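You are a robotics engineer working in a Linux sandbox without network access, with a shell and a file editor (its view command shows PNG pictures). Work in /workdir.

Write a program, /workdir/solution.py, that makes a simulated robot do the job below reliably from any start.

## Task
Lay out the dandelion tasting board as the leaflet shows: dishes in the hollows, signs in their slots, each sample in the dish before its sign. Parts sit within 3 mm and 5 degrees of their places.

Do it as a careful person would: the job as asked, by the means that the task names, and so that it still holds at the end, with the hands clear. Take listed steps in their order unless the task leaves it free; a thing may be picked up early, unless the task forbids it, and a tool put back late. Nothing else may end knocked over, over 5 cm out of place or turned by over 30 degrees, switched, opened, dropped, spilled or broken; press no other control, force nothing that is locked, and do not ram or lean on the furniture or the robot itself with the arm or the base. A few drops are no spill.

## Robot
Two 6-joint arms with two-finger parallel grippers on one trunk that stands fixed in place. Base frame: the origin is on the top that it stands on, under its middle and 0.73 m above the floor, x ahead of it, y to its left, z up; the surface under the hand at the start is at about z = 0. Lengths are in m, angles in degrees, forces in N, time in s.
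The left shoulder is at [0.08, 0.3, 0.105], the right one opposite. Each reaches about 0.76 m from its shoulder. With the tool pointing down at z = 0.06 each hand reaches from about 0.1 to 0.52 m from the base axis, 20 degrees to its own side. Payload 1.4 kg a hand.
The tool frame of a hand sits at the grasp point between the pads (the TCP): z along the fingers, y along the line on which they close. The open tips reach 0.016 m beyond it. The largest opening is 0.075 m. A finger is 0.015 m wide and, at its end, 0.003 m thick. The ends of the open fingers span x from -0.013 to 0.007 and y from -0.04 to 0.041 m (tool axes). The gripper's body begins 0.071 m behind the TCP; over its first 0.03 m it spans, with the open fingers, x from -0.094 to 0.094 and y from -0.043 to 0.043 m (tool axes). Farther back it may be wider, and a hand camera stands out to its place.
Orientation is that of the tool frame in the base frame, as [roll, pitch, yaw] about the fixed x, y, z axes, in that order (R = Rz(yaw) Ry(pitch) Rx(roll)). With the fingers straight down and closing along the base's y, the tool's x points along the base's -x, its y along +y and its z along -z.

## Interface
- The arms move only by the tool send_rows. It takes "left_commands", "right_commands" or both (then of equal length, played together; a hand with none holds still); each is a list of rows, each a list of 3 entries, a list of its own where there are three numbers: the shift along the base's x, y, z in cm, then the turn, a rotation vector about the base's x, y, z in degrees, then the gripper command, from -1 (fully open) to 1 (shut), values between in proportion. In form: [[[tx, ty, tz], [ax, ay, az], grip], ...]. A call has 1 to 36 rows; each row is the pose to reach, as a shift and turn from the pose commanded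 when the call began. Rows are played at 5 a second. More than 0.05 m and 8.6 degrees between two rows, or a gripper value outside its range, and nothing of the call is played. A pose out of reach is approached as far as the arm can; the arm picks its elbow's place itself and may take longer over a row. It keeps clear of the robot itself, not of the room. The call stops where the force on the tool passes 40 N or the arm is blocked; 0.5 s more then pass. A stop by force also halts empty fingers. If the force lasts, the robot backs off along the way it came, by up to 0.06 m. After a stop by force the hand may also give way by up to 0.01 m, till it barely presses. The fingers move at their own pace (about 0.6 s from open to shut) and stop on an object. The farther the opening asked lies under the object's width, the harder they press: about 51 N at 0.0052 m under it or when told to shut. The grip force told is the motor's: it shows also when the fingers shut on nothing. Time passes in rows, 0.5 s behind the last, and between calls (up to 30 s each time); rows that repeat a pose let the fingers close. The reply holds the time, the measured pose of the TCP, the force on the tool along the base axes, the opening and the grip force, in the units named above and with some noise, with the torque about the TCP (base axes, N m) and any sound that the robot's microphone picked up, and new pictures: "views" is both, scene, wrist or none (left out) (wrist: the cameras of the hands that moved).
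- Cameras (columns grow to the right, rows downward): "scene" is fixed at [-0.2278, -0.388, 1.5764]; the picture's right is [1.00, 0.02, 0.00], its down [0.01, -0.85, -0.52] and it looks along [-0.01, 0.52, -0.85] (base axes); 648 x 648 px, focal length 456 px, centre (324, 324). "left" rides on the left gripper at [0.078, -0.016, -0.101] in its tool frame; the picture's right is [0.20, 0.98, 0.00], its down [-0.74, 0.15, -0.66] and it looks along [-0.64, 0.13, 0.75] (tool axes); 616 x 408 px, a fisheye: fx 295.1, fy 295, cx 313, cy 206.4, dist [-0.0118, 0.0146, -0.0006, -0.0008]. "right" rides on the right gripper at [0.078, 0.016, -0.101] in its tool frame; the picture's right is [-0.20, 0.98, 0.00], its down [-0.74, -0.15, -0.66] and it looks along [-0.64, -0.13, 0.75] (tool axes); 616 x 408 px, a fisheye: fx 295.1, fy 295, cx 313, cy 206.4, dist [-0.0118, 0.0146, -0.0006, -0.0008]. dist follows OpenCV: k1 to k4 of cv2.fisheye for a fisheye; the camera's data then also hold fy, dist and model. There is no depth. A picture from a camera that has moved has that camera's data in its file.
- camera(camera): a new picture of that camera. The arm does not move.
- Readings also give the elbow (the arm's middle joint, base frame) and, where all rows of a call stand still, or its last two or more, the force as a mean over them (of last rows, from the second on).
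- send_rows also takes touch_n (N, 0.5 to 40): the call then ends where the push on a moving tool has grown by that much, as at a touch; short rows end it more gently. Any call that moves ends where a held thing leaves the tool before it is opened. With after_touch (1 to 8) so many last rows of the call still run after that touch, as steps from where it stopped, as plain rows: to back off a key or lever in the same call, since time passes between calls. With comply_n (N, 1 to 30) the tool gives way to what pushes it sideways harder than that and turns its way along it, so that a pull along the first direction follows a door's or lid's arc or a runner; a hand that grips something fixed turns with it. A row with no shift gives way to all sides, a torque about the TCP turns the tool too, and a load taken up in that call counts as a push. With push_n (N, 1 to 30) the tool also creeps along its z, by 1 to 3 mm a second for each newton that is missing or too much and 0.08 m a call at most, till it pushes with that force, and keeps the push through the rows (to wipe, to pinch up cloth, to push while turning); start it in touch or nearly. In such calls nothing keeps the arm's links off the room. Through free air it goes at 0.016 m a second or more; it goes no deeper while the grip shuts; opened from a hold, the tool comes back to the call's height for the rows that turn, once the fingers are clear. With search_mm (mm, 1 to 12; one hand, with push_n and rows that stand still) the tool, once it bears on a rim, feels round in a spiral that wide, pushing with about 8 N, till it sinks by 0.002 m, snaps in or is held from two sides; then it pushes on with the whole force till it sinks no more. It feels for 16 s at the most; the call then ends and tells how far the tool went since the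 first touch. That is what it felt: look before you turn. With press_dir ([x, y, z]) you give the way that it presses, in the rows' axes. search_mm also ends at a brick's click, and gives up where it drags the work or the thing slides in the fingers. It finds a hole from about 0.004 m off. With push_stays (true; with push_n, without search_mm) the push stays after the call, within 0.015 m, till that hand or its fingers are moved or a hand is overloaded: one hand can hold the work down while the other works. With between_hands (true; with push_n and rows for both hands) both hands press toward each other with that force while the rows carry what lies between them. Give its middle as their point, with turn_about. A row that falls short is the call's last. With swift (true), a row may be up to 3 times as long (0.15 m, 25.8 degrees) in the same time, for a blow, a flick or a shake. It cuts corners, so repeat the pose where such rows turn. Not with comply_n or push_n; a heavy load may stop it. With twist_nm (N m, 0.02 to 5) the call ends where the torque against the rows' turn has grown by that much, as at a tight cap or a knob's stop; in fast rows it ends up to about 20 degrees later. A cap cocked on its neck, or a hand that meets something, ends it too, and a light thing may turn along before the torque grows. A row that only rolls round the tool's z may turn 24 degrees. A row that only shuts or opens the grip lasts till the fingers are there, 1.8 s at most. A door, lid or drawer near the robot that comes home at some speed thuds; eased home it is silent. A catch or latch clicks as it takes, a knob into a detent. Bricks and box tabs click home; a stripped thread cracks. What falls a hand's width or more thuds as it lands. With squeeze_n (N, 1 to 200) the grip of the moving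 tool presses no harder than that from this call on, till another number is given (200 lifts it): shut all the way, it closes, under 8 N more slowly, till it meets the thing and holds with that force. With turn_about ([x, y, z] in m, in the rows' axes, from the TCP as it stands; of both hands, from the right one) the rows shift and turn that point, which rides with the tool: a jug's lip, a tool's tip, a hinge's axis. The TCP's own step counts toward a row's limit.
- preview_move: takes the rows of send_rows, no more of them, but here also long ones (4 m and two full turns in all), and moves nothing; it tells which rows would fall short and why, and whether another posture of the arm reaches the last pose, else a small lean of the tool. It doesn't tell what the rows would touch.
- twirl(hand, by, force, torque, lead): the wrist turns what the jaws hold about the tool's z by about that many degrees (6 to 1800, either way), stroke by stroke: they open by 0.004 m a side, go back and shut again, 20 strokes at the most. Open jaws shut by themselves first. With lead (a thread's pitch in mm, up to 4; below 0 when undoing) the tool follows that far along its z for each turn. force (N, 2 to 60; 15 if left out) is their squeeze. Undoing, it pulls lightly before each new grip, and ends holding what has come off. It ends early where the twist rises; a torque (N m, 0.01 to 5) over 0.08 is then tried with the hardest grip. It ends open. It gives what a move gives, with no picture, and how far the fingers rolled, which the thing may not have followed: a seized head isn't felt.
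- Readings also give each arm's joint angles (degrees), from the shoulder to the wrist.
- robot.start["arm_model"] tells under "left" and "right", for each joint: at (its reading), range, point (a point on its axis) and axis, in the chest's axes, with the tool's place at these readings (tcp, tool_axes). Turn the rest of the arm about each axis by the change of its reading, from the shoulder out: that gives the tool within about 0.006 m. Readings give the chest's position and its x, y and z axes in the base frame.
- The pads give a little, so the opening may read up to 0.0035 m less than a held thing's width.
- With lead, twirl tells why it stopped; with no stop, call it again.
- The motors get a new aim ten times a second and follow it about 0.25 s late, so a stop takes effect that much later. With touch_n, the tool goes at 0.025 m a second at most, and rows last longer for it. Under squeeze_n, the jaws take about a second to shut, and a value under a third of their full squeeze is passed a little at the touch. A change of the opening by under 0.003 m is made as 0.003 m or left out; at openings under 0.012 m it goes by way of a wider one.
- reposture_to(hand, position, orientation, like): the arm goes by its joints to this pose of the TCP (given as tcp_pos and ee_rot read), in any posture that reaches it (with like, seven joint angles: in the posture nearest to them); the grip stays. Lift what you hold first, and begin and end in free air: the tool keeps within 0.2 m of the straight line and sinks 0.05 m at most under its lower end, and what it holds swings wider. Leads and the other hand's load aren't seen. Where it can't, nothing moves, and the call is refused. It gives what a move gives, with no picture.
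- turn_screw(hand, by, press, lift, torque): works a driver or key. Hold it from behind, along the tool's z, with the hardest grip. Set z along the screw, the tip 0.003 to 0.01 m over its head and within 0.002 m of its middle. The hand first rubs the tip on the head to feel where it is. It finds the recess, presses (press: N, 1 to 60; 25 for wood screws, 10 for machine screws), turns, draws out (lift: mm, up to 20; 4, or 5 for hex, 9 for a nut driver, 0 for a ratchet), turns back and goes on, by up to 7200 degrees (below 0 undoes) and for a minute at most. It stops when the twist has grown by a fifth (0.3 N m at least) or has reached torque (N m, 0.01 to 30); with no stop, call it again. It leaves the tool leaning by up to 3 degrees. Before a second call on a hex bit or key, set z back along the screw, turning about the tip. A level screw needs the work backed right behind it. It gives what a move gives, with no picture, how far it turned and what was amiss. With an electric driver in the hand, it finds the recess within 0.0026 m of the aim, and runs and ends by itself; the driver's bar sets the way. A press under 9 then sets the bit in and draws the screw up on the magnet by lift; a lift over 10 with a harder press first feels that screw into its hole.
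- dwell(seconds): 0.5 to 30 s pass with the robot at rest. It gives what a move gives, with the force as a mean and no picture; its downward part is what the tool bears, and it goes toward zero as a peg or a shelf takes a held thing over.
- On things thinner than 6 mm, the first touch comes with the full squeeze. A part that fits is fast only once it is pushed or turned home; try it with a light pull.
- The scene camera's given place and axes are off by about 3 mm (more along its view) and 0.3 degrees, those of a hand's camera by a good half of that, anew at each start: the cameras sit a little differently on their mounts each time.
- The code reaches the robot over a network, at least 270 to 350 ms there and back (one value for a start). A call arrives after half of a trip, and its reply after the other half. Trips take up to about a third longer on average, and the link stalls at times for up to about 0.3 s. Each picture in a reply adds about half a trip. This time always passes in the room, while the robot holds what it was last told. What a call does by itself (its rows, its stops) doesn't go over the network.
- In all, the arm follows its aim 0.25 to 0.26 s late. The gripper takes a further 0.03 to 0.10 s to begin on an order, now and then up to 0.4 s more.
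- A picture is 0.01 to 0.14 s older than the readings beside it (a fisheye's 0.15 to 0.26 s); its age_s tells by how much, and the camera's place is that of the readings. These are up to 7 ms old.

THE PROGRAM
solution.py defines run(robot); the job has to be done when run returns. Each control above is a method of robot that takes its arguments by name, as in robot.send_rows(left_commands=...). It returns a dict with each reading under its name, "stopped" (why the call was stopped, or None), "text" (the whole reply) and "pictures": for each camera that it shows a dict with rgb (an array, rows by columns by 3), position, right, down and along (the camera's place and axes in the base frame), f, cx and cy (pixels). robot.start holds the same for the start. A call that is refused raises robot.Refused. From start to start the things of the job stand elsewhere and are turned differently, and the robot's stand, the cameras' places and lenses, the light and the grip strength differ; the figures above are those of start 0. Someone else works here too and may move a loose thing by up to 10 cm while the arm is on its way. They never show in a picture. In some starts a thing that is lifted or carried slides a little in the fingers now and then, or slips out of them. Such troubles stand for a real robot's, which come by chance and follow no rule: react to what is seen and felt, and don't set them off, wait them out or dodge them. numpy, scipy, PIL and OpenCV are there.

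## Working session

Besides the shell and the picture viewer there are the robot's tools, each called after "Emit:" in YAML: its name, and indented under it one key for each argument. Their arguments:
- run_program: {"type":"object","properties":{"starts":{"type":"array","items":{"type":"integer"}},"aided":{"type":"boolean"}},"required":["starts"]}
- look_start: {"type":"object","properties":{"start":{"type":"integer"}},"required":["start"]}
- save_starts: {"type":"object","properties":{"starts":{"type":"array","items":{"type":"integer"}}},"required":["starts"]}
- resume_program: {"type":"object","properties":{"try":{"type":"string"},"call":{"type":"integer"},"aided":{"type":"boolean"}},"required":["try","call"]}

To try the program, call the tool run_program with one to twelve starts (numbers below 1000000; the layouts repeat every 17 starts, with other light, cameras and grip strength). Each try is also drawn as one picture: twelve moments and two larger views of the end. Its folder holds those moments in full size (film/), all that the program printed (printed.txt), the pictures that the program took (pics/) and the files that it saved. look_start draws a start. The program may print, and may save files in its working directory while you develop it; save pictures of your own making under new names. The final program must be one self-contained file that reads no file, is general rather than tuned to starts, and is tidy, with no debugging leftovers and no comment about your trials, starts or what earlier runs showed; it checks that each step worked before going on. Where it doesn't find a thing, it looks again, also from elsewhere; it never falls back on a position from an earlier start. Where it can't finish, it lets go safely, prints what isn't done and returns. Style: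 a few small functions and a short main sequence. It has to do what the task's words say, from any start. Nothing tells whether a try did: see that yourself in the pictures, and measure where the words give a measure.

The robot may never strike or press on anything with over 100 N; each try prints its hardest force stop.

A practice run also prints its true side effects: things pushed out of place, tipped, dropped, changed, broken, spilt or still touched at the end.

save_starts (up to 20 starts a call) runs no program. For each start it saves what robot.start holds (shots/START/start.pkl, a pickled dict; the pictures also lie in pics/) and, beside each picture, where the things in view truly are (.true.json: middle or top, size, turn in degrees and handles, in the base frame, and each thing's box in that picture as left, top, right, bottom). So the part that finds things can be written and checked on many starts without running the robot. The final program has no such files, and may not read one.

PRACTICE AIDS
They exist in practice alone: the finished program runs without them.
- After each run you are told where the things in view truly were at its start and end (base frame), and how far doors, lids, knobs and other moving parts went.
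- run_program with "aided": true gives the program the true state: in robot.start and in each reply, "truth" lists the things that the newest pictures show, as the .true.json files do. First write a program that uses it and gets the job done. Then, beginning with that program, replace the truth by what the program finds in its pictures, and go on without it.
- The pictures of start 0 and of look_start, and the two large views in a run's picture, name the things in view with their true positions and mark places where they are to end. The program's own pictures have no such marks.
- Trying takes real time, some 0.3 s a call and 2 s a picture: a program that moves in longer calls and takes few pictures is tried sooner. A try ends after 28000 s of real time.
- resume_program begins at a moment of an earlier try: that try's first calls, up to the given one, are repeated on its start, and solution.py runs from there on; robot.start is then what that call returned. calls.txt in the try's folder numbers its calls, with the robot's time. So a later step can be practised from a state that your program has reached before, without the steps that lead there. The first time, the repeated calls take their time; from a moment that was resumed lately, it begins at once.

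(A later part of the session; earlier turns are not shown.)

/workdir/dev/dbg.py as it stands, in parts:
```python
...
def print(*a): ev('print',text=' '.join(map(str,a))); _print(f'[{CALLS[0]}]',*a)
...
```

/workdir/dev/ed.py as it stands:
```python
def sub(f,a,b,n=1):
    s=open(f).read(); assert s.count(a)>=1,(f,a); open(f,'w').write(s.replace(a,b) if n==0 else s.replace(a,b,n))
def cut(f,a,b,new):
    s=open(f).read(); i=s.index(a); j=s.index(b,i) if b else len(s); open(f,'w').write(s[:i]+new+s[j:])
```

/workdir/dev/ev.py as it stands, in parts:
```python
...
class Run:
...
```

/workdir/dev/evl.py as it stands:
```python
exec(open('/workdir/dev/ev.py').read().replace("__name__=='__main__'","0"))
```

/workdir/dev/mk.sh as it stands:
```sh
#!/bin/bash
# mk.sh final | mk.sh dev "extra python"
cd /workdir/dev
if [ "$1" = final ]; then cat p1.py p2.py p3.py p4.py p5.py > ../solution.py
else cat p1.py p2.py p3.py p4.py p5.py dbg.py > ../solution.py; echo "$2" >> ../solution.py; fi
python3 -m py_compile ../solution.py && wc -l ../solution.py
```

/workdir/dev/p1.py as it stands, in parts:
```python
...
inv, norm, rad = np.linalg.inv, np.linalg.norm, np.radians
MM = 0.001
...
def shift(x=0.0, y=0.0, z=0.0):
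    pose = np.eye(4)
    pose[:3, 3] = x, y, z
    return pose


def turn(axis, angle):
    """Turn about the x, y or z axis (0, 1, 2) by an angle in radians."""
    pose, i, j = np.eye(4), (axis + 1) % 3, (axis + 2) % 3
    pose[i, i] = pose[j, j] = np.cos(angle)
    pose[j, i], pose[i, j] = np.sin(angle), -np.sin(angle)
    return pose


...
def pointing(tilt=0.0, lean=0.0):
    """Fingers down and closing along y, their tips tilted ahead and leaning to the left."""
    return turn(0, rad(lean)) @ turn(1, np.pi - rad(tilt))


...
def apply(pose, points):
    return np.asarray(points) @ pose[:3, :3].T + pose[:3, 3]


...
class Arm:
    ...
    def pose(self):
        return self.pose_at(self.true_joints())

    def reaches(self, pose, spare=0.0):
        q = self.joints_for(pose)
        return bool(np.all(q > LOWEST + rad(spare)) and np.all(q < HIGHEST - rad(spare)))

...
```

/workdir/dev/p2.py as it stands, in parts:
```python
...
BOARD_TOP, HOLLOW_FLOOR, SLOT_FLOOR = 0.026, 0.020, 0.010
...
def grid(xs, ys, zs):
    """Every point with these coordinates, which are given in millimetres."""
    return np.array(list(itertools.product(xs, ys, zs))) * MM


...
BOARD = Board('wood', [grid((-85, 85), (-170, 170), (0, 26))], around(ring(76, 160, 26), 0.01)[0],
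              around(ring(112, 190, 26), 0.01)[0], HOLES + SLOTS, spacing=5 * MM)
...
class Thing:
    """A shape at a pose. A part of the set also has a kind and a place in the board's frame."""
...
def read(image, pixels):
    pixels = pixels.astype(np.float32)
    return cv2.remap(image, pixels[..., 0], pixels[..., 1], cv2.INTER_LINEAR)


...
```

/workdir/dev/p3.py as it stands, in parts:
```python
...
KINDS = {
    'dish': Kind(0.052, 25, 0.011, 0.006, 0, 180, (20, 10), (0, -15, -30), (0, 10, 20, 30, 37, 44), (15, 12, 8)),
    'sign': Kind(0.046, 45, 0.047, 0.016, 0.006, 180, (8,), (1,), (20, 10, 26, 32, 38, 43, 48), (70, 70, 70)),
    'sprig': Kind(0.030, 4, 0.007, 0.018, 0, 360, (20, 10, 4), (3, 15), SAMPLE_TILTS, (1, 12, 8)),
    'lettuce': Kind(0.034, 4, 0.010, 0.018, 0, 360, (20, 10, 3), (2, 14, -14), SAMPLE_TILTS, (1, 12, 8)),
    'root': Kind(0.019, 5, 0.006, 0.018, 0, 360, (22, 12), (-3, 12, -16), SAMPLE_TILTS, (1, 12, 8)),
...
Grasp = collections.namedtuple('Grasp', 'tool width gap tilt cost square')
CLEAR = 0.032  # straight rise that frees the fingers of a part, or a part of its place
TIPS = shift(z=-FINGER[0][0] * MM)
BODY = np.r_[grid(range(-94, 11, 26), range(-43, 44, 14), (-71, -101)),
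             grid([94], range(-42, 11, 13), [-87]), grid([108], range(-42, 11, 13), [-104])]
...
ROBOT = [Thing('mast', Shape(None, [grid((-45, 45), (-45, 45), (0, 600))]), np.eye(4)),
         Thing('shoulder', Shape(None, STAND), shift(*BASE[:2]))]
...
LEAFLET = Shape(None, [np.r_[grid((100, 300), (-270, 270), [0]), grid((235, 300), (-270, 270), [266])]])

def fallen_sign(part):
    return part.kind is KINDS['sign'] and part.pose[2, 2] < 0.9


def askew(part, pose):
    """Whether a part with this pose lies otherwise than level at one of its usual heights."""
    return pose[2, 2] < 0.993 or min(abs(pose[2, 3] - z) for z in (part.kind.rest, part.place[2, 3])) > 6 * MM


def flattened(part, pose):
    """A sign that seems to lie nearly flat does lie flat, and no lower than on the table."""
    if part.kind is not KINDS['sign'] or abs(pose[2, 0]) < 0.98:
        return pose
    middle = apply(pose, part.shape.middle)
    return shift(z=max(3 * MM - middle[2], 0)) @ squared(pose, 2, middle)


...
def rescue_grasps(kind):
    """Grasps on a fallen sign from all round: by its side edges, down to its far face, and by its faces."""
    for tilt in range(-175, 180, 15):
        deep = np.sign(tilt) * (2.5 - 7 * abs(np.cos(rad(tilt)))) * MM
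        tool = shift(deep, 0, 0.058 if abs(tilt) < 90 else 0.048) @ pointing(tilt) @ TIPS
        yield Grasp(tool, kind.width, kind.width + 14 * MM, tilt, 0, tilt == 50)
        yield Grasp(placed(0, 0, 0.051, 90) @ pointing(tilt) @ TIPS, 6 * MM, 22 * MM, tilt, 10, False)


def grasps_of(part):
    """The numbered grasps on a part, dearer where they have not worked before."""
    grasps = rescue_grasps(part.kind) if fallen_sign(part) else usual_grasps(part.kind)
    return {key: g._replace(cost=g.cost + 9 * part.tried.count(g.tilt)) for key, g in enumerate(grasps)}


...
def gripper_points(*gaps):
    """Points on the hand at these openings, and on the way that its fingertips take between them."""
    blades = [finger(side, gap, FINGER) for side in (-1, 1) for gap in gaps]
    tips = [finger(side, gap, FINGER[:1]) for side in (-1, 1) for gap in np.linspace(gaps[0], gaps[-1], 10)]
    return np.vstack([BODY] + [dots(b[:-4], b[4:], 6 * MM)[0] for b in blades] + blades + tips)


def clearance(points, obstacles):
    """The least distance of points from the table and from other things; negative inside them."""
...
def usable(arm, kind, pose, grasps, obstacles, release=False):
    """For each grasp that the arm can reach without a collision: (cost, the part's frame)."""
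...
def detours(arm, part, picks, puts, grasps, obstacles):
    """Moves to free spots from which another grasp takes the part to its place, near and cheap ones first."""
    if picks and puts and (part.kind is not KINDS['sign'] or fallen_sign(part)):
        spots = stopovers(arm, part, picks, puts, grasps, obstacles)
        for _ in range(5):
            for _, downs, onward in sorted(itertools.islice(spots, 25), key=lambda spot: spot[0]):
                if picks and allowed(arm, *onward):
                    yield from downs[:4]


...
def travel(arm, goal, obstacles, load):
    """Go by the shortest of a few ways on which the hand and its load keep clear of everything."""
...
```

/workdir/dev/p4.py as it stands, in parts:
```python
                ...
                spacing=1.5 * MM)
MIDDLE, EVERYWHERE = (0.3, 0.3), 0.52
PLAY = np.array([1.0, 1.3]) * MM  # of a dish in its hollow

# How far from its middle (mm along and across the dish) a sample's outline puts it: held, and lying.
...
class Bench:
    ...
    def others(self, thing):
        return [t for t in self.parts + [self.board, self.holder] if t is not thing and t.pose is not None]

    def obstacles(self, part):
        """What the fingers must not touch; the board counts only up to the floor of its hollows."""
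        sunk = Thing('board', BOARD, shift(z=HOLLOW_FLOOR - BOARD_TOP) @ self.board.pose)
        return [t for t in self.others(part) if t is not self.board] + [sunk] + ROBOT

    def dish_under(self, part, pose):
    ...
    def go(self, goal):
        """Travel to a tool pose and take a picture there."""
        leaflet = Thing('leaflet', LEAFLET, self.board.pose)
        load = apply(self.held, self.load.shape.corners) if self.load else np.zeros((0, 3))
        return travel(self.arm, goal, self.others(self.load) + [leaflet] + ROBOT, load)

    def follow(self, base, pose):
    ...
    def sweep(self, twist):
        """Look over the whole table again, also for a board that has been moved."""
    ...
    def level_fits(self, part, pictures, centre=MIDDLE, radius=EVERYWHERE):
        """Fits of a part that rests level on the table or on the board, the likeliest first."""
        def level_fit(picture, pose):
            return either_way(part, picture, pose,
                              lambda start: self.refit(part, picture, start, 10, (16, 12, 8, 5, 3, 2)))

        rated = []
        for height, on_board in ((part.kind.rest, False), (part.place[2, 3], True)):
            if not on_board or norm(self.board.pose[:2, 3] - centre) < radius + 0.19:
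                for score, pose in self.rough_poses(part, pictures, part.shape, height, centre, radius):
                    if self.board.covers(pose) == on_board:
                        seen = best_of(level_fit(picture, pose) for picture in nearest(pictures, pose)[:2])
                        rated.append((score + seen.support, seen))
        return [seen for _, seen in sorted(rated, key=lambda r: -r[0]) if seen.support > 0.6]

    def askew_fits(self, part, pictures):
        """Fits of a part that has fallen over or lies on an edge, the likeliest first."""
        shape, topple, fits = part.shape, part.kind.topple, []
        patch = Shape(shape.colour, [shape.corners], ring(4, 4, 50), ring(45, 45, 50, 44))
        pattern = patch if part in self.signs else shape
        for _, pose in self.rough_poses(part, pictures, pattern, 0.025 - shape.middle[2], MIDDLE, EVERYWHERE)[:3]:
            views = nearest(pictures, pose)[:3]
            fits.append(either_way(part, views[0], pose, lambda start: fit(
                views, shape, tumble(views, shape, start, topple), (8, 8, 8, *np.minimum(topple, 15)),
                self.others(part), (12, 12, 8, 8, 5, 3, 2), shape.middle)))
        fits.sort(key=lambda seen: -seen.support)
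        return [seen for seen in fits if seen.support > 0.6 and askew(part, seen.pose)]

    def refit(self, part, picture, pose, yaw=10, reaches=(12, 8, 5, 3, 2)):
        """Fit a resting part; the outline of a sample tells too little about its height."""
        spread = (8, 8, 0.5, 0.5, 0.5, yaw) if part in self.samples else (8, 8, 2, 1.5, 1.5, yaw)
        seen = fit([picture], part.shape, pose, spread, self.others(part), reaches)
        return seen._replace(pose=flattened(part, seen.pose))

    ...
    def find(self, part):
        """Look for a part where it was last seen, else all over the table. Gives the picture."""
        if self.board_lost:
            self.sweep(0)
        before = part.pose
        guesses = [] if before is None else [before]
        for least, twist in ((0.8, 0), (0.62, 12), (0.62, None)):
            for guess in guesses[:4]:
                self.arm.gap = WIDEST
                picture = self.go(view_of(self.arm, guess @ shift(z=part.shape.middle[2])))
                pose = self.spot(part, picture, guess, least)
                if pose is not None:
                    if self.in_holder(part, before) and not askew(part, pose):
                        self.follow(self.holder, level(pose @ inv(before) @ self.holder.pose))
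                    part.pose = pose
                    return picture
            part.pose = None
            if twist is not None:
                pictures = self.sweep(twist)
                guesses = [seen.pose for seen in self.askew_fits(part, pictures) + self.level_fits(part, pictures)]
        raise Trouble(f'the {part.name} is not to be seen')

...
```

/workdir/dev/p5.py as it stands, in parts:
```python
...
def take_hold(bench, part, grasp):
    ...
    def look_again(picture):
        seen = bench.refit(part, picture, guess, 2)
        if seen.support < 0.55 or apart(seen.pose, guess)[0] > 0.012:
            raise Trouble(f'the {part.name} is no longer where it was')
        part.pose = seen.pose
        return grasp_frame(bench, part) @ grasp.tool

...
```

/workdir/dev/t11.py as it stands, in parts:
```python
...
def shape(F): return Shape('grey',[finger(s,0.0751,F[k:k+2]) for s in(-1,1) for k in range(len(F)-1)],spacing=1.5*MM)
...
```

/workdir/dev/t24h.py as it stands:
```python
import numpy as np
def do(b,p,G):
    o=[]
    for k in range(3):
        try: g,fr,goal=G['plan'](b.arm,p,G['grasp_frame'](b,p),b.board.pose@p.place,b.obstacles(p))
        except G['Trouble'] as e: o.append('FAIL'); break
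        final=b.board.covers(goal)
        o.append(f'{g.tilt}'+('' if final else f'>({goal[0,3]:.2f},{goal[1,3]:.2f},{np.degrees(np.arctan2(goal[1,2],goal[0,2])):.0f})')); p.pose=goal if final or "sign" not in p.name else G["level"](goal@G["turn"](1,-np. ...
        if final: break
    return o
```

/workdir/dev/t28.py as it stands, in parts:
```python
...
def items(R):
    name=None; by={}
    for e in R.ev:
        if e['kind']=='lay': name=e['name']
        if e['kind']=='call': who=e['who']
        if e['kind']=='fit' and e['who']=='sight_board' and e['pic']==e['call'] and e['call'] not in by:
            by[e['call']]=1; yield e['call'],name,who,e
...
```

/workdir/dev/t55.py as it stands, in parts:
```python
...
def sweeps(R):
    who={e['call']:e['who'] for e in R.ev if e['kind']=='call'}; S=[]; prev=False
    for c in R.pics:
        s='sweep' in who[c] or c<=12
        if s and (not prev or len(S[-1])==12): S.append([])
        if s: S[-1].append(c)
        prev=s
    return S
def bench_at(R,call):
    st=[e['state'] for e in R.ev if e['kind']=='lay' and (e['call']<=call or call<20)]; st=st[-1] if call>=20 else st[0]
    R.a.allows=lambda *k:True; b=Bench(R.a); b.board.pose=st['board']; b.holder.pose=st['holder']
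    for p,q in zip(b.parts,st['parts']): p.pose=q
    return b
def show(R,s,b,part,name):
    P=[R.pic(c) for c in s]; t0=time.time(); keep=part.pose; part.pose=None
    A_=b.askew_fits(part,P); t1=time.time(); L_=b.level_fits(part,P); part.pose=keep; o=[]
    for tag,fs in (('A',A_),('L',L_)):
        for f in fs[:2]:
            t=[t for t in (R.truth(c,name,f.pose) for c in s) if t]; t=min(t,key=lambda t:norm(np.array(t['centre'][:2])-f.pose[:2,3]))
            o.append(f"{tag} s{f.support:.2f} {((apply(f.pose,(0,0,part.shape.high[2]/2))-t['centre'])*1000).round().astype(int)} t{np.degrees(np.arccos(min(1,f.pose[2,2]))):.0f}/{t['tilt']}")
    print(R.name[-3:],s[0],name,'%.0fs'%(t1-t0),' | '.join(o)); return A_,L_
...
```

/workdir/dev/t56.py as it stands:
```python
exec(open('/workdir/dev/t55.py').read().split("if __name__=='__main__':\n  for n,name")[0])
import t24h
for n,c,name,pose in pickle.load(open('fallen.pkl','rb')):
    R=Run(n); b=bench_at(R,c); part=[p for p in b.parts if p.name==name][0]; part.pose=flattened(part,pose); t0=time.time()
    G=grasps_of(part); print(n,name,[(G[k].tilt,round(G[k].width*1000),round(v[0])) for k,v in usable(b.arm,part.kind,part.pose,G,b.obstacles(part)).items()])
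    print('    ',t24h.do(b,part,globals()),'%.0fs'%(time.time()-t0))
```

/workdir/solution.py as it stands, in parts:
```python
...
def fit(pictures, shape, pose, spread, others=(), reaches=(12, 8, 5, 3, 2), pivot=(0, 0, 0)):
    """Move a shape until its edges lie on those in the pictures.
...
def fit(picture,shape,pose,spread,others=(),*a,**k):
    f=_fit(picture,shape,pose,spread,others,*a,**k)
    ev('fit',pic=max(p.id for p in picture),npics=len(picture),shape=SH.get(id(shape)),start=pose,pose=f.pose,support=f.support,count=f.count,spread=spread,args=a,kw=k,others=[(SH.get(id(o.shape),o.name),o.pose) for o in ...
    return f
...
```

```bash
cd /workdir/dev; python3 lg.py 023_start167 372 445 | grep -v "sweep/go" | cut -c1-170;  python3 lg.py 023_start167 488 492 | cut -c1-170; echo; python3 lg.py 023_start163 267 331 | grep -v "sweep/go" | cut -c1-170
```

```text
372 carry_to/go op0.0 g41 PRINT Trying again: INJECTED drop of sprig
373 let_go/grip op5.9
374 let_go/rise op5.9
387 find/go op75.0 <0.80 e[-20  4 -3] y178 t0/17>
388 allows/grip op50.2
389 allowed/allows
390 allowed/allows
391 take_hold/go op50.2 <0.71 e[-28  2  0] y177 t0/17>
392 move/take_hold op50.2 miss[-0.8 0.2 -0.4] z54 <0.70 e[-24  3 -1] y176 t0/17>
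393 move/take_hold op50.2 miss[0.4 0.5 2.3] z21 <0.69 e[-27  3  0] y176 t0/17>
394 move/take_hold op50.2 miss[2. 1.2 1.3] z22 <0.71 e[-23  4 -2] y175 t0/17>
395 move/take_hold op50.2 miss[-1.3 0.3 2.6] z21 <0.68 e[-27  3  0] y176 t0/17>
396 take_hold/grip op30.1 g5
397 take_hold/look op30.1 g6
398 carry_to/rise op30.1 g6
399 carry_to/rise op30.1 g5
400 carry_to/go op30.1 g6 <0.64 e[-25  0 -8] y-176 t16/1>
401 move/carry_to op30.1 g5 miss[ 0.2 0.2 -2.4] z78 <0.59 e[-25  0 -8] y-177 t16/0>
402 carry_to/hover op30.1 g6 miss[-0.6 -0.5 0.4] z70 <0.62 e[-25  0 -9] y-176 t16/0>
403 carry_to/hover op30.1 g5 miss[ 0. -0.1 -0.1] z71 <0.59 e[-25  1 -8] y-176 t16/0>
404 carry_to/hover op30.1 g5 miss[-0.4 0.2 1.9] z51 <0.59 e[-25  0 -9] y-176 t16/0>
405 let_go/grip op33.2
406 let_go/rise op33.2
407 let_go/rise op33.2
408 find/go op75.0 <0.68 e[-28  2 -13] y-175 t16/0>
421 find/go op75.0 <0.83 e[-23  4 -10] y-179 t16/7>
422 allows/grip op33.0
423 allowed/allows
424 allowed/allows
425 take_hold/go op33.0 <0.79 e[-25  3 -10] y179 t16/7>
426 move/take_hold op33.0 miss[-0.1 0.4 -0.5] z84 <0.73 e[-23  4 -10] y180 t16/7>
427 move/take_hold op33.0 miss[ 0.2 -0.4 0.1] z52 <0.57 e[-22  3 -10] y179 t16/7>
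428 take_hold/grip op29.9 g5
429 take_hold/look op29.9 g5
430 carry_to/rise op29.9 g5
431 carry_to/rise op29.9 g5
432 carry_to/go op29.9 g5 <0.68 e[-19  1 -12] y178 t22/0>
433 move/carry_to op29.9 g5 miss[ 0.2 -0.6 0.1] z78 <0.70 e[-20  1 -12] y178 t22/0>
434 carry_to/hover op29.9 g5 miss[-0.1 0.4 -0.5] z71 <0.79 e[-19  1 -12] y178 t21/0>
435 carry_to/hover op29.9 g5 miss[0.7 0.1 1.6] z51 <0.68 e[-20  2 -12] y178 t18/0>
436 let_go/grip op33.0
437 let_go/rise op33.0
438 let_go/rise op33.0
439 find/go op75.0 <0.81 e[-25  2 -12] y177 t15/0> LAY lettuce LAY root LAY bloom LAY dish for the root
440 find/go op75.0 <1.00 e[-1 0 1] y-0 t0/1> LAY dish for the bloom
441 find/go op75.0 <1.00 e[-1 -1 1] y-0 t0/1> LAY dish for the sprig
442 find/go op75.0 <0.99 e[-1 0 0] y180 t0/1> LAY dish for the lettuce
443 find/go op75.0 <1.00 e[-2 0 0] y1 t0/1> LAY root sign
444 find/go op75.0 <0.99 e[ 0 0 -1] y-0 t0/1> LAY bloom sign
445 find/go op75.0 <0.88 e[ 2 -5 -3] y-81 t90/90>

488 let_go/rise op60.1
489 let_go/rise op60.1
490 find/go op75.0 <0.93 e[ 0 -3 -1] y91 t90/90> LAY sprig
491 find/go op75.0 <0.79 e[-25  2 -12] y177 t15/0> LAY lettuce LAY root LAY bloom
492 go op75.0 PRINT Not in its place: bloom sign, lettuce sign


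267 carry_to/go op0.0 g38 PRINT Trying again: INJECTED drop of root
268 let_go/grip op5.9
269 let_go/rise op5.9
270 let_go/rise op5.9
283 find/go op75.0 <0.58 e[-1 -1 1] y14 t135/0>
296 find/go op75.0 <0.62 e[-1 -1 1] y14 t135/0>
297 allows/grip op40.0
298 allowed/allows
299 allowed/allows
300 take_hold/go op40.0 <0.63 e[-2 -1 1] y13 t135/0>
301 move/take_hold op40.0 miss[-0.5 -0.5 0.7] z54 <0.59 e[-2 -1 1] y13 t135/0>
302 move/take_hold op40.0 miss[ 0.7 0.1 -0.2] z22 <0.50 e[-1 -1 1] y13 t135/0> PRINT Trying again: the root is no longer where it was
303 let_go/rise op40.0
304 let_go/rise op40.0
305 find/go op75.0 <0.61 e[-1 -1 1] y14 t135/0>
318 find/go op75.0 <0.60 e[-1 -1 1] y14 t135/0>
331 find/go op75.0 <0.60 e[-1 -1 1] y13 t135/0> PRINT Trying again: the root is not to be seen
```

```bash
cd /workdir/dev; cat > /tmp/e.py <<'E'
from ed import *
sub('p3.py','''        deep = np.sign(tilt) * (2.5 - 7 * abs(np.cos(rad(tilt)))) * MM
        tool = shift(deep, 0, 0.058 if abs(tilt) < 90 else 0.048) @ pointing(tilt) @ TIPS
''','''        corner = max(np.sign(tilt) * np.cos(rad(tilt)) * np.array([11.5, -7]))
        tool = shift(np.sign(tilt) * (2.5 - corner) * MM, 0, 0.058 if abs(tilt) < 90 else 0.048) @ pointing(tilt) @ TIPS
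''')
sub('p3.py','grid(range(-94, 11, 26), range(-43, 44, 14), (-71, -101)),','grid(range(-100, 11, 14), range(-48, 49, 16), [-65]), grid((-100, 10), (-48, 0, 48), [-101]),')
sub('p4.py','''        """What the fingers must not touch; the board counts only up to the floor of its hollows."""
        sunk = Thing('board', BOARD, shift(z=HOLLOW_FLOOR - BOARD_TOP) @ self.board.pose)
        return [t for t in self.others(part) if t is not self.board] + [sunk] + ROBOT
''','''        """What the hand must not touch. Around a dish or a sample, the board ends at the floor of its hollows."""
        sunk = 0 if part is None or part in self.signs else BOARD_TOP - HOLLOW_FLOOR
        board = Thing('board', BOARD, shift(z=-sunk) @ self.board.pose)
        leaflet = Thing('leaflet', LEAFLET, self.board.pose)
        return [t for t in self.others(part) if t is not self.board] + [board, leaflet] + ROBOT
''')
sub('p4.py','''        leaflet = Thing('leaflet', LEAFLET, self.board.pose)
        load = apply(self.held, self.load.shape.corners) if self.load else np.zeros((0, 3))
        return travel(self.arm, goal, self.others(self.load) + [leaflet] + ROBOT, load)
''','''        load = apply(self.held, self.load.shape.corners) if self.load else np.zeros((0, 3))
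        return travel(self.arm, goal, self.obstacles(self.load) + [self.board], load)
''')
sub('p4.py',"sunk = 0 if part is None or part in self.signs else","sunk = 0 if part in self.signs else")
sub('p4.py','''        fits.sort(key=lambda seen: -seen.support)
        return [seen for seen in fits if seen.support > 0.6 and askew(part, seen.pose)]
''','''        return sorted((seen for seen in fits if askew(part, seen.pose)), key=lambda seen: -seen.support)

    def whereabouts(self, part, twist):
        """Poses that a lost part may have, after a look over the whole table; askew ones only if they fit better."""
        pictures = self.sweep(twist)
        fits = self.level_fits(part, pictures)
        least = max([LIKELY] + [seen.support for seen in fits])
        return [seen.pose for seen in [seen for seen in self.askew_fits(part, pictures) if seen.support > least] + fits]
''')
sub('p4.py','''                pictures = self.sweep(twist)
                guesses = [seen.pose for seen in self.askew_fits(part, pictures) + self.level_fits(part, pictures)]
''','''                guesses = self.whereabouts(part, twist)
''')
sub('p4.py','((0.8, 0), (0.62, 12), (0.62, None))','((SURE, 0), (0.62, 12), (LIKELY, None))')
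sub('p4.py','if seen.support > 0.6]\n\n    def askew','if seen.support > LIKELY]\n\n    def askew')
sub('p4.py','''MIDDLE, EVERYWHERE = (0.3, 0.3), 0.52
''','''MIDDLE, EVERYWHERE = (0.3, 0.3), 0.52
LIKELY, SURE = 0.55, 0.8  # shares of an outline that have to lie on edges
''')
sub('p5.py','if seen.support < 0.55 or apart','if seen.support < 0.45 or apart')
E
PYTHONPATH=. python3 /tmp/e.py; python3 t24.py > a.txt; cat a.txt; cat > t58.py <<'E'
exec(open('/workdir/dev/t55.py').read().split("if __name__=='__main__':\n  for n,name")[0])
import t24h
for n in sorted(glob.glob('/workdir/runs/023*')):
    R=Run(os.path.basename(n)); S=sweeps(R)
    for e in R.ev:
        if e['kind']=='print' and 'INJECTED' in e['text']:
            name=e['text'].split(' of ')[1]; s=[s for s in S if s[0]>e['call']][0]
            b=bench_at(R,s[0]); part=[p for p in b.parts if p.name==name][0]; A_,L_=show(R,s,b,part,name)
            if A_ and 'sign' in name:
                part.pose=flattened(part,A_[0].pose); G=grasps_of(part)
                print('      ',part.pose[2,:3],[(G[k].tilt,round(G[k].width*1000)) for k,v in usable(b.arm,part.kind,part.pose,G,b.obstacles(part)).items()],t24h.do(b,part,globals()))
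E
python3 t58.py
```

```text
0 d0c0 d0c0 d20c20 d20c30 l20c0 r20c0 b32c12 s20c0 s-8c8 l0c0 r0c0 b0c0 2s
1 d0c0 d0c0 d0c0 disFAIL r20c0 l20c0 s20c0 b20c0 s-0c0>(0.25,0.35,95) s0c0 l0c0 r0c0 b0c0 4s
2 d0c0 d0c0 d0c0 d0c0 DRAW roo26c6 l20c0 r20c0 b32c12 s26c6 s0c0 l0c0 r0c0 b0c0 2s
3 d0c0 d0c0 d10c10 d20c25 r20c0 l20c0 b20c0 s20c0 s0c4 l0c0 r0c0 b0c0 2s
4 d0c0 d0c0 d20c20 d37c37>(0.30,0.63,54) d0c0 r20c0 l20c0 s20c0 b20c0 s0c0 l0c0 r0c0 b0c0 3s
5 d0c0 d0c0 d0c5 d0L12c36>(0.32,0.62,50) d0c0 l20c0 r26c6 b26c6 sprFAIL s8c8>(0.17,0.43,130) s0c0 l0c0 r0c0 b0c0 5s
6 d0c0 d0c0 d10c10 d20c20 r20c0 l20c0 s20c0 b20c0 s0c0 l0c4 r0c0 b0c0 2s
7 d0c0 d0c0 d0c5 d20c20 l20c0 r20c0 b26c6 s20c0 s0c0 l0c0 r-0c0>(0.22,0.18,44) r0c0 b0c0 4s
8 d0c0 d0c0 d0c0 d0c0 DRAW roo26c6 r20c0 l26c6 sprFAIL b38c18 s-35c35>(0.17,0.17,-110) s0c0 l0c0 r-0c0>(0.20,0.08,43) r0c0 b0c0 6s
9 d0c0 d0c0 d10c10 d20c20 DRAW roo20c0 l20c0 r20c0 b26c6 s20c0 s-0c0>(0.23,0.41,-68) s0c0 r0c0 b0c0 3s
10 d0c0 d0c0 d10c10 d30c35>(0.32,0.62,50) d0c0 r20c0 l20c0 s20c0 b20c0 s0c0 l0c0 r0c0 b0c0 3s
11 d0c0 d10c10 d20c20 d44c54>(0.32,0.62,50) d0c0 l20c0 r20c0 b26c6 s20c0 s-0c0>(0.23,0.45,121) s0c0 l0c0 r0c0 b0c0 5s
12 d0c0 d0c0 d0c0 d10c10 DRAW roo48c28 r26c6 l38c18 b48c28 sprFAIL s0c0 l0c0 r-0c0>(0.20,0.16,35) r0c0 b0c0 4s
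13 d0c0 d0c0 d10c10 d30c35>(0.36,0.57,42) d0c0 l20c0 r20c0 b20c0 s20c0 s-0c0>(0.27,0.45,115) s0c0 l0c0 r0c0 b0c0 6s
14 d0c0 d0c5 d0c0 d20c30 l20c0 r20c0 b20c0 s20c0 s-8c12 r0c0 b0c0 1s
15 d0c0 d0c0 d20c20 d37c42>(0.32,0.62,50) d0c0 l20c0 r20c0 s20c0 b26c6 s0c0 l0c0 r0c0 b0c0 3s
16 d0c0 d0c0 d10c15 d30c30>(0.36,0.57,42) d0c0 r20c0 l20c0 b20c0 s20c0 s0c0 r0c0 b0c0 3s
153 135 root sign 2s A s0.85 [ 4 -1 -2] t74/74 | A s0.39 [ -39 -395    1] t128/74
       [-0.64  0.72  0.28] [] ['FAIL']
153 177 bloom sign 1s L s1.00 [2 0 1] t1/0
153 244 lettuce 2s L s1.00 [ 1 -4  0] t0/0
154 167 lettuce sign 1s A s0.96 [ 3  1 -1] t89/90
       [ 1. -0.  0.] [(-85, 46), (-70, 46), (-55, 46), (-40, 46), (-25, 46)] ['-55>(0.31,0.44,175)', '50']
154 273 sprig sign 1s L s0.99 [ 0 -2  0] t0/0
154 340 sprig 2s A s0.88 [ 30  -2 -10] t23/13 | L s0.98 [  1   3 -11] t0/13
156 123 root sign 1s A s0.91 [ 1 -1  0] t106/111 | A s0.48 [  -2 -439  -25] t150/111 | L s0.55 [-37   6  -7] t1/111
       [-0.85 -0.44 -0.28] [] ['FAIL']
156 243 bloom sign 1s A s0.42 [-5  2 12] t136/89 | A s0.30 [-294 -356    3] t78/89
       [ 0.55 -0.42 -0.72] [] ['FAIL']
156 347 sprig 2s A s0.93 [29  0 -5] t14/170 | L s0.76 [38 -1 -6] t0/170
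157 176 sprig sign 1s A s0.80 [ 3 -2 -1] t88/90
       [1. 0. 0.] [(-85, 46), (-70, 46), (-55, 46)] ['-55>(0.34,0.11,-158)', '50']
157 219 bloom sign 1s A s0.94 [ 2 -1 -1] t1/0 | A s0.37 [-242 -358  -29] t72/0 | L s0.98 [ 1 -1  1] t2/0
       [-0.01 -0.01  1.  ] [(20, 46), (26, 46), (32, 46), (38, 46), (43, 46), (48, 46)] ['20']
157 268 sprig 2s A s0.88 [ 11 -26   3] t28/170 | L s0.85 [ 10 -24   1] t0/170
158 149 lettuce sign 1s A s0.94 [ 2  3 -3] t70/71
       [ 0.94 -0.02  0.34] [(-70, 46), (-55, 46), (-40, 46), (-25, 46), (-10, 46)] ['-70>(0.23,0.45,128)', '50']
158 295 bloom sign 1s A s0.91 [ 1  0 -1] t72/73 | A s0.32 [-199 -513  -33] t71/73
       [ 0.95 -0.01  0.31] [(-70, 46), (-55, 46), (-40, 46), (-25, 46), (-10, 46)] ['-70>(0.22,0.27,-100)', '50']
158 379 bloom 1s A s0.99 [ 0  0 -1] t31/31 | L s0.98 [ 2  3 -4] t0/31
159 135 lettuce sign 1s A s0.93 [ 0 -1 -1] t1/0 | L s0.99 [ 10  -6 -10] t1/0
       [0.01 0.   1.  ] [(20, 46), (10, 46), (26, 46), (32, 46), (38, 46), (43, 46), (48, 46)] ['20']
159 247 bloom 1s L s1.00 [-2 -3  0] t0/0
160 138 root sign 2s A s0.85 [ 0 -1 -1] t68/70 | A s0.43 [  60 -381    3] t131/70
       [ 0.91 -0.16  0.37] [(-85, 46), (-70, 46), (50, 46), (65, 46), (80, 46), (110, 46)] ['50']
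160 217 sprig sign 1s L s0.98 [-1 -2  0] t2/4
160 265 sprig 2s A s0.99 [-2 -2  4] t16/0 | L s1.00 [-1  1 -1] t0/0
163 154 root sign 2s A s0.86 [ 3 -3 -1] t93/90 | A s0.43 [ 169 -311   20] t153/90
       [-1.  0. -0.] [] ['FAIL']
163 202 bloom sign 2s A s0.92 [ 3 -2 -1] t1/0 | A s0.91 [ 3 -2 -1] t1/0 | L s0.94 [12 -6 -9] t1/0
       [-0.01  0.01  1.  ] [(20, 46), (26, 46), (32, 46), (38, 46), (43, 46), (48, 46)] ['20']
163 271 root 3s L s0.63 [-1 -1  1] t0/135
166 180 lettuce sign 1s A s0.93 [1 0 0] t71/71
       [-0.94  0.    0.33] [(-70, 46), (-55, 46), (-40, 46), (-25, 46), (-10, 46)] ['-70>(0.26,0.33,95)', '50']
166 349 root 4s A s0.81 [ 59 221   2] t37/0 | L s0.97 [-3  2  0] t0/0
167 116 lettuce sign 1s A s0.70 [ 2  0 -1] t65/65
       [-0.09 -0.9   0.42] [(-55, 6), (65, 6)] ['65>(0.18,0.40,110)', '50']
167 246 bloom sign 1s A s0.87 [ 2 -2  0] t86/90 | A s0.33 [-297 -290    3] t87/90
       [-1. -0.  0.] [] ['FAIL']
167 375 sprig 2s A s0.89 [-17   7  -4] t17/0 | L s0.98 [-1  1 -1] t0/0
```

```bash
cd /workdir/dev; cat > /tmp/e.py <<'E'
from ed import *
sub('p4.py','''        leaflet = Thing('leaflet', LEAFLET, self.board.pose)
        return [t for t in self.others(part) if t is not self.board] + [board, leaflet] + ROBOT
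''','''        return [t for t in self.others(part) if t is not self.board] + [board] + ROBOT
''')
sub('p4.py','''        load = apply(self.held, self.load.shape.corners) if self.load else np.zeros((0, 3))
        return travel(self.arm, goal, self.obstacles(self.load) + [self.board], load)
''','''        leaflet = Thing('leaflet', LEAFLET, self.board.pose)
        load = apply(self.held, self.load.shape.corners) if self.load else np.zeros((0, 3))
        return travel(self.arm, goal, self.others(self.load) + [leaflet] + ROBOT, load)
''')
E
PYTHONPATH=. python3 /tmp/e.py; python3 t24.py > b.txt; cat b.txt; cat > t59.py <<'E'
exec(open('/workdir/dev/t55.py').read().split("if __name__=='__main__':\n  for n,name")[0])
for n,name,c in (('023_start163','root sign',154),('023_start167','bloom sign',246),('023_start153','root sign',135),('023_start156','root sign',123),('023_start157','sprig sign',176)):
    R=Run(n); s=[s for s in sweeps(R) if s[0]==c][0]
    b=bench_at(R,s[0]); part=[p for p in b.parts if p.name==name][0]; A_,_=show(R,s,b,part,name); part.pose=flattened(part,A_[0].pose); o=[]
    print(part.pose[:3].T.tolist().__repr__()[:0],part.pose[:3,2],part.pose[:3,3])
    for k,g in grasps_of(part).items():
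        for a in (0,180):
            tool=part.pose@turn(2,rad(a))@g.tool
            if b.arm.reaches(tool,2) and tool[2,2]<-.5:
                pts=apply(tool,gripper_points(g.gap,g.width)); worst=min(b.obstacles(part),key=lambda t:clearance(pts+[0,0,1],[Thing('',t.shape,shift(z=1)@t.pose)]))
                o.append(f"{g.tilt}/{g.width*1000:.0f}: z{pts[:,2].min()*1000:.0f} {clearance(pts,b.obstacles(part))*1000:.0f} {worst.name[:10]} {b.arm.reaches(shift(z=CLEAR)@tool,2)}")
    print('  ',o)
    print('  ',[e['reply']['text'][:150] for e in R.ev if e['kind']=='call' and c+12<e['call']<c+16 and 'allows' in e['who']])
E
python3 t59.py
```

```text
0 d0c0 d0c0 d10c10 d20c30 l20c0 r20c0 b32c12 s20c0 s-8c8 l0c0 r0c0 b0c0 2s
1 d0c0 d0c0 d0c0 d30c35>(0.38,0.55,38) d0c0 r20c0 l20c0 s20c0 b20c0 s-0c0>(0.25,0.35,95) s0c0 l0c0 r0c0 b0c0 6s
2 d0c0 d0c0 d0c0 d0c0 DRAW roo26c6 l20c0 r20c0 b32c12 s26c6 s0c0 l0c0 r0c0 b0c0 2s
3 d0c0 d0c0 d10c10 d20c25 r20c0 l20c0 b20c0 s20c0 s0c4 l0c0 r0c0 b0c0 2s
4 d0c0 d0c0 d20c20 d37c37>(0.30,0.63,54) d0c0 r20c0 l20c0 s20c0 b20c0 s0c0 l0c0 r0c0 b0c0 3s
5 d0c0 d0c0 d0c5 d0L12c36>(0.32,0.62,50) d0c0 l20c0 r20c0 b20c0 s20c0 s8c8>(0.17,0.43,130) s0c0 l0c0 r0c0 b0c0 5s
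6 d0c0 d0c0 d10c10 d20c20 r20c0 l20c0 s20c0 b20c0 s0c0 l0c4 r0c0 b0c0 2s
7 d0c0 d0c0 d0c5 d20c20 l20c0 r20c0 b26c6 s20c0 s0c0 l0c0 r-0c0>(0.22,0.18,44) r0c0 b0c0 4s
8 d0c0 d0c0 d0c0 d0c0 DRAW roo26c6 r20c0 l26c6 s32c12 b38c18 s-35c35>(0.17,0.17,-110) s0c0 l0c0 r-0c0>(0.20,0.08,43) r0c0 b0c0 6s
9 d0c0 d0c0 d10c10 d20c20 DRAW roo20c0 l20c0 r20c0 b26c6 s20c0 s-0c0>(0.23,0.41,-68) s0c0 r0c0 b0c0 3s
10 d0c0 d0c0 d10c10 d30c35>(0.32,0.62,50) d0c0 r20c0 l20c0 s20c0 b20c0 s0c0 l0c0 r0c0 b0c0 3s
11 d0c0 d10c10 d20c20 d44c44>(0.32,0.62,50) d0c0 l20c0 r20c0 b26c6 s20c0 s-0c0>(0.23,0.45,121) s0c0 l0c0 r0c0 b0c0 5s
12 d0c0 d0c0 d0c0 d10c10 DRAW roo48c28 r26c6 l38c18 b48c28 s38c18 s0c0 l0c0 r-0c0>(0.20,0.16,35) r0c0 b0c0 4s
13 d0c0 d0c0 d10c10 d30c35>(0.36,0.57,42) d0c0 l20c0 r20c0 b20c0 s20c0 s-0c0>(0.27,0.45,115) s0c0 l0c0 r0c0 b0c0 6s
14 d0c0 d0c5 d0c0 d20c30 l20c0 r20c0 b20c0 s20c0 s-8c12 r0c0 b0c0 1s
15 d0c0 d0c0 d20c20 d37c42>(0.32,0.62,50) d0c0 l20c0 r20c0 s20c0 b26c6 s0c0 l0c0 r0c0 b0c0 3s
16 d0c0 d0c0 d10c15 d30c30>(0.36,0.57,42) d0c0 r20c0 l20c0 b20c0 s20c0 s0c0 r0c0 b0c0 3s
163 154 root sign 2s A s0.86 [ 3 -3 -1] t93/90 | A s0.43 [ 169 -311   20] t153/90
 [ 1.    0.08 -0.  ] [0.26 0.12 0.  ]
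   ['65/46: z2 -6 bloom True', '80/46: z1 -5 bloom True', '95/46: z1 -6 bloom True', '110/46: z1 -5 bloom True', '125/46: z1 -5 bloom True', '140/46: z0 -7 bloom True']
   []
167 246 bloom sign 1s A s0.87 [ 2 -2  0] t86/90 | A s0.33 [-297 -290    3] t87/90
 [-0.87  0.49  0.  ] [0.56 0.06 0.  ]
   ['-70/46: z2 2 holder True', '-55/46: z2 -1 sprig sign True', '-40/46: z1 -1 sprig sign True']
   ['t: 970.3\nleft_tcp_pos: [0.4575, 0.1117, 0.1132]\nleft_ee_rot: [-178.8, 11.4, 157.7]\nleft_wrist_force: [-0.6, 0.1, 0.0]\nleft_mean force: [0.02, 0.25, -0', 'every row is in reach']
153 135 root sign 2s A s0.85 [ 4 -1 -2] t74/74 | A s0.39 [ -39 -395    1] t128/74
 [0.96 0.11 0.28] [0.48 0.14 0.01]
   ['80/6: z11 -4 board True', '95/6: z10 -7 board True', '110/6: z9 -7 board True']
   []
156 123 root sign 2s A s0.91 [ 1 -1  0] t106/111 | A s0.48 [  -2 -439  -25] t150/111 | L s0.55 [-37   6  -7] t1/111
 [-0.94  0.19 -0.28] [0.41 0.24 0.06]
   ['-115/46: z30 -2 dish for t False', '-100/46: z28 -2 dish for t True', '-85/46: z23 -3 board True', '-70/46: z23 -3 board True', '-55/46: z10 -6 root True']
   ['t: 519.1\nleft_tcp_pos: [0.3506, 0.2506, 0.112]\nleft_ee_rot: [179.8, 2.6, 169.3]\nleft_wrist_force: [-1.0, 0.1, 0.0]\nleft_mean force: [-0.03, 0.06, -0.0', 'every row is in reach']
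157 176 sprig sign 1s A s0.80 [ 3 -2 -1] t88/90
 [-1.   -0.06  0.  ] [0.44 0.1  0.02]
   ['-100/46: z21 1 holder False', '-85/46: z20 0 holder True', '-70/46: z20 0 holder True', '-55/46: z21 1 holder True', '-40/46: z20 -6 lettuce True']
   []
```

```bash
cd /workdir/dev; cat > /tmp/e.py <<'E'
from ed import *
cut('p4.py','''        """Fit a resting part; the outline''','''        seen = fit([picture], part.shape, pose, spread, self''','''        """Fit a resting part. One picture tells too little about the height of a sample or of a fallen sign."""
        spread = (8, 8, 0.5, 0.5, 0.5, yaw) if part in self.samples else (8, 8, 2, 1.5, 1.5, yaw)
        if fallen_sign(part, pose):
            spread = (0.5, 0.5, 0.5, 1.5, 1.5, 1.5)
''')
sub('p3.py','''def fallen_sign(part):
    return part.kind is KINDS['sign'] and part.pose[2, 2] < 0.9
''','''def fallen_sign(part, pose):
    return part.kind is KINDS['sign'] and pose[2, 2] < 0.9
''')
sub('p3.py','rescue_grasps(part.kind) if fallen_sign(part) else','rescue_grasps(part.kind) if fallen_sign(part, part.pose) else')
sub('p3.py','or fallen_sign(part)):','or fallen_sign(part, part.pose)):')
sub('p3.py','''    if part.kind is not KINDS['sign'] or abs(pose[2, 0]) < 0.98:''','''    if not fallen_sign(part, pose) or abs(pose[2, 0]) < 0.98:''')
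sub('p3.py','''        yield Grasp(tool, kind.width, kind.width + 14 * MM, tilt, 0, tilt == 50)
''','''        for spare in (14, 7):
            yield Grasp(tool, kind.width, kind.width + spare * MM, tilt, 14 - spare, tilt == 50)
''')
E
PYTHONPATH=. python3 /tmp/e.py; ./mk.sh final;  awk 'length>120{print FILENAME": "FNR": "length}' ../solution.py; sed -n '/^# -* grasps and ways/,/^def above/p' ../solution.py; python3 t56.py
```

```text
1428 ../solution.py
# ---------------------------------------------------------------- grasps and ways

# width, squeeze (N) and tips (their height on it): how a part is held; depth: how far it sinks into
# its place; rest: its height before it is moved; period: the turn that leaves it unchanged;
# spares (mm of opening), offsets (mm along it) and tilts: the grasps to choose from, best first;
# topple: how far a fall may turn it about its axes.
Kind = collections.namedtuple('Kind', 'width squeeze tips depth rest period spares offsets tilts topple')
SAMPLE_TILTS = (0, 10, -8, 20, -20, 35, -35)
KINDS = {
    'dish': Kind(0.052, 25, 0.011, 0.006, 0, 180, (20, 10), (0, -15, -30), (0, 10, 20, 30, 37, 44), (15, 12, 8)),
    'sign': Kind(0.046, 45, 0.047, 0.016, 0.006, 180, (8,), (1,), (20, 10, 26, 32, 38, 43, 48), (70, 70, 70)),
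    'sprig': Kind(0.030, 4, 0.007, 0.018, 0, 360, (20, 10, 4), (3, 15), SAMPLE_TILTS, (1, 12, 8)),
    'lettuce': Kind(0.034, 4, 0.010, 0.018, 0, 360, (20, 10, 3), (2, 14, -14), SAMPLE_TILTS, (1, 12, 8)),
    'root': Kind(0.019, 5, 0.006, 0.018, 0, 360, (22, 12), (-3, 12, -16), SAMPLE_TILTS, (1, 12, 8)),
    'bloom': Kind(0.037, 4, 0.006, 0.018, 0, 30, (20, 10), (0,), SAMPLE_TILTS, (12, 12, 1)),
}
Grasp = collections.namedtuple('Grasp', 'tool width gap tilt cost square')
CLEAR = 0.032  # straight rise that frees the fingers of a part, or a part of its place
TIPS = shift(z=-FINGER[0][0] * MM)
BODY = np.r_[grid(range(-100, 11, 14), range(-48, 49, 16), [-65]), grid((-100, 10), (-48, 0, 48), [-101]),
             grid([94], range(-42, 11, 13), [-87]), grid([108], range(-42, 11, 13), [-104])]
STAND = [grid((-72, 72), (-72, 72), (0, 100)), np.r_[ring(68, 68, 0, 67), ring(68, 68, 135, 67), ring(9, 9, 200)]]
ROBOT = [Thing('mast', Shape(None, [grid((-45, 45), (-45, 45), (0, 600))]), np.eye(4)),
         Thing('shoulder', Shape(None, STAND), shift(*BASE[:2]))]
HOLDER = Shape(None, [grid((-45, 45), (-55, 55), (0, 20))])
LEAFLET = Shape(None, [np.r_[grid((100, 300), (-270, 270), [0]), grid((235, 300), (-270, 270), [266])]])


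def fallen_sign(part, pose):
    return part.kind is KINDS['sign'] and pose[2, 2] < 0.9


def askew(part, pose):
    """Whether a part with this pose lies otherwise than level at one of its usual heights."""
    return pose[2, 2] < 0.993 or min(abs(pose[2, 3] - z) for z in (part.kind.rest, part.place[2, 3])) > 6 * MM


def flattened(part, pose):
    """A sign that seems to lie nearly flat does lie flat, and no lower than on the table."""
    if not fallen_sign(part, pose) or abs(pose[2, 0]) < 0.98:
        return pose
    middle = apply(pose, part.shape.middle)
    return shift(z=max(3 * MM - middle[2], 0)) @ squared(pose, 2, middle)


def usual_grasps(kind):
    """The steeper and the more central a grasp, the cheaper it is. Square ones suit the part's place."""
    flips = (0, 180) if kind.period == 360 else (0,)
    leans = (0,) if kind is KINDS['sign'] else (0, 12, -12)
    for flip, offset, tilt, lean, spare in itertools.product(flips, kind.offsets, kind.tilts, leans, kind.spares):
        tool = placed(0, 0, kind.tips, flip) @ shift(offset * MM) @ pointing(tilt, lean) @ TIPS
        slant = abs(tilt - kind.tilts[0])
        cost = slant + abs(offset - kind.offsets[0]) / 3 + 3 * abs(lean) + kind.spares[0] - spare
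        yield Grasp(tool, kind.width, kind.width + spare * MM, tilt, cost, lean == 0 and slant < 29)


def rescue_grasps(kind):
    """Grasps on a fallen sign from all round: by its side edges, down to its far face, and by its faces."""
    for tilt in range(-175, 180, 15):
        corner = max(np.sign(tilt) * np.cos(rad(tilt)) * np.array([11.5, -7]))
        tool = shift(np.sign(tilt) * (2.5 - corner) * MM, 0, 0.058 if abs(tilt) < 90 else 0.048) @ pointing(tilt) @ TIPS
        for spare in (14, 7):
            yield Grasp(tool, kind.width, kind.width + spare * MM, tilt, 14 - spare, tilt == 50)
        yield Grasp(placed(0, 0, 0.051, 90) @ pointing(tilt) @ TIPS, 6 * MM, 22 * MM, tilt, 10, False)


def grasps_of(part):
    """The numbered grasps on a part, dearer where they have not worked before."""
    grasps = rescue_grasps(part.kind) if fallen_sign(part, part.pose) else usual_grasps(part.kind)
    return {key: g._replace(cost=g.cost + 9 * part.tried.count(g.tilt)) for key, g in enumerate(grasps)}


@functools.lru_cache
def gripper_points(*gaps):
    """Points on the hand at these openings, and on the way that its fingertips take between them."""
    blades = [finger(side, gap, FINGER) for side in (-1, 1) for gap in gaps]
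    tips = [finger(side, gap, FINGER[:1]) for side in (-1, 1) for gap in np.linspace(gaps[0], gaps[-1], 10)]
    return np.vstack([BODY] + [dots(b[:-4], b[4:], 6 * MM)[0] for b in blades] + blades + tips)


def clearance(points, obstacles):
    """The least distance of points from the table and from other things; negative inside them."""
    least = points[:, 2].min()
    for thing in obstacles:
        local = apply(inv(thing.pose), points)
        if np.maximum(thing.shape.low - local, local - thing.shape.high).max(1).min() < 0.03:
            for part in thing.shape.parts:
                least = min(least, (local @ part.equations[:, :3].T + part.equations[:, 3]).max(1).min())
    return least


def usable(arm, kind, pose, grasps, obstacles, release=False):
    """For each grasp that the arm can reach without a collision: (cost, the part's frame)."""
    found = {}
    for key, grasp in grasps.items():
        gaps = [grasp.width + 3 * MM] if release else [grasp.gap, grasp.width]
        for angle in range(0, 360, kind.period):
            frame = pose @ turn(2, rad(angle))
            tool = frame @ grasp.tool
            if arm.reaches(tool, 2) and arm.reaches(shift(z=CLEAR) @ tool, 2):
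                room = clearance(apply(tool, gripper_points(*gaps)), obstacles)
                elbow, roll = np.degrees(arm.joints_for(tool)[[2, 5]])
                cost = grasp.cost + 8 * max(4 - room / MM, 0) + 2 * max(45 - elbow, 0) + abs(roll) / 15
                cost += 25 * sum(not arm.reaches(shift(z=CLEAR) @ inward(tool, -more * MM)) for more in (4, 8))
                if room > -1.2 * MM and cost < found.get(key, [np.inf])[0]:
                    found[key] = cost, frame
    return found


def footprint(corners):
    return around(ring(*corners.max(0)[:2] / MM, 16), 0.01)[0]


def attitudes(part):
    """Ways to set a part on the table. A fallen sign is laid flat, or let go at a slant so that it ends flat."""
    if part.kind is not KINDS['sign']:
        return [np.eye(4)]
    slants = [turn(0, rad(roll)) @ turn(1, rad(pitch)) @ shift(z=-0.032)
              for roll, pitch in ((0, 90), (0, 50), (0, 130), (55, 90), (-55, 90))]
    return [shift(z=-apply(slant, part.shape.corners)[:, 2].min()) @ slant for slant in slants]


def free_spots(part, obstacles):
    """Poses on the bare table near the robot, the nearest to the part first."""
    spots = [placed(*BASE[:2], 0, azimuth) @ placed(radius, 0, 0, yaw) for radius in np.arange(0.17, 0.42, 0.03)
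             for azimuth in np.arange(-70, 71, 1.7 / radius) for yaw in range(0, 360, 20)]
    body = footprint(apply(attitudes(part)[0], part.shape.corners))
    for spot in sorted(spots, key=lambda spot: norm((spot - part.pose)[:2, 3])):
        if clearance(apply(spot, body), obstacles) > 0.015:
            yield spot


def pairs(starts, ends):
    """(cost, key, frame at the end) of the grasps that suit both ends of a move, the cheapest first."""
    return sorted((starts[key][0] + ends[key][0], key, ends[key][1]) for key in starts if key in ends)


def stopovers(arm, part, picks, puts, grasps, obstacles):
    """For free spots, the nearest first: the cost, the ways to set the part down and the way to take it on."""
    firsts, seconds = ({key: grasps[key] for key in keys} for keys in (picks, puts))
    rests = attitudes(part)
    for spot in free_spots(part, obstacles):
        ups = usable(arm, part.kind, spot @ rests[0], seconds, obstacles)
        tries = (usable(arm, part.kind, spot @ rest, firsts, obstacles, release=True) for rest in rests if ups)
        downs = pairs(picks, next(filter(None, tries), {}))
        if downs:
            cost, key, frame = pairs(puts, ups)[0]
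            yield downs[0][0] + cost, downs, (grasps[key], frame)


def detours(arm, part, picks, puts, grasps, obstacles):
    """Moves to free spots from which another grasp takes the part to its place, near and cheap ones first."""
    if picks and puts and (part.kind is not KINDS['sign'] or fallen_sign(part, part.pose)):
        spots = stopovers(arm, part, picks, puts, grasps, obstacles)
        for _ in range(5):
            for _, downs, onward in sorted(itertools.islice(spots, 25), key=lambda spot: spot[0]):
                if picks and allowed(arm, *onward):
                    yield from downs[:4]


def above(arm, tool, rise):
021_start149 lettuce sign [(-115, 46, 13), (-115, 46, 20), (-100, 46, 23), (-100, 46, 30), (-85, 46, 29), (-85, 46, 36), (-70, 46, 27), (-70, 46, 34), (-55, 46, 26), (-55, 46, 33), (-40, 46, 35), (-40, 46, 42), (50, 46, 9), (50, 46, 16), (65, 46, 18), (65, 46, 25)]
     ['50'] 0s
021_start136 sprig sign []
     ['FAIL'] 0s
021_start139 bloom sign [(-130, 6, 40), (-115, 6, 14), (-100, 6, 18), (95, 6, 54)]
     ['-115>(0.28,0.12,176)', '50'] 1s
021_start139 bloom sign [(-100, 6, 13), (-85, 6, 13), (-70, 6, 13)]
     ['-100>(0.31,0.12,-161)', '50'] 1s
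021_start143 sprig sign []
     ['FAIL'] 0s
```

```bash
cd /workdir; ls runs/023_start159 runs/023_start159/film; ls runs/023_start159/pics | head -5; ls runs/023_start159/pics | grep -v "left" | head; head -c 600 runs/023_start159/calls.txt; cd dev; mkdir -p old24; cp p?.py dbg.py old24/; ./mk.sh final
```

```text
runs/023_start159:
calls.txt
ev.pkl
film
film.png
pics
printed.txt
solution.py

runs/023_start159/film:
00_0s.png
01_33s.png
02_80s.png
03_158s.png
04_212s.png
05_262s.png
06_355s.png
07_449s.png
08_560s.png
09_696s.png
10_906s.png
11_1038s.png
000_left.json
000_left.png
000_right.json
000_right.png
000_scene.json
000_right.json
000_right.png
000_scene.json
000_scene.png
336_right.json
336_right.png
336_scene.json
336_scene.png
1 6.9 s send_rows
2 11.2 s send_rows
3 15.4 s send_rows
4 19.7 s send_rows
5 23.9 s send_rows
6 28.2 s send_rows
7 32.8 s send_rows
8 37.3 s send_rows
9 41.7 s send_rows
10 46.2 s send_rows
11 50.6 s send_rows
12 55.1 s send_rows
13 64.3 s send_rows
14 69.2 s send_rows
15 74.4 s send_rows
16 79.7 s send_rows
17 84.5 s send_rows
18 122.7 s send_rows
19 125.6 s send_rows
20 128.2 s send_rows
21 128.5 s preview_move
22 128.8 s preview_move
23 134.8 s send_rows
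24 139.0 s send_rows
25 143.5 s send_rows
26 145.8 s send_rows
27 146.8 s send_rows
28 148.9 s send_rows
29 150.4 s send_rows
30 157.5 s s1428 ../solution.py
```

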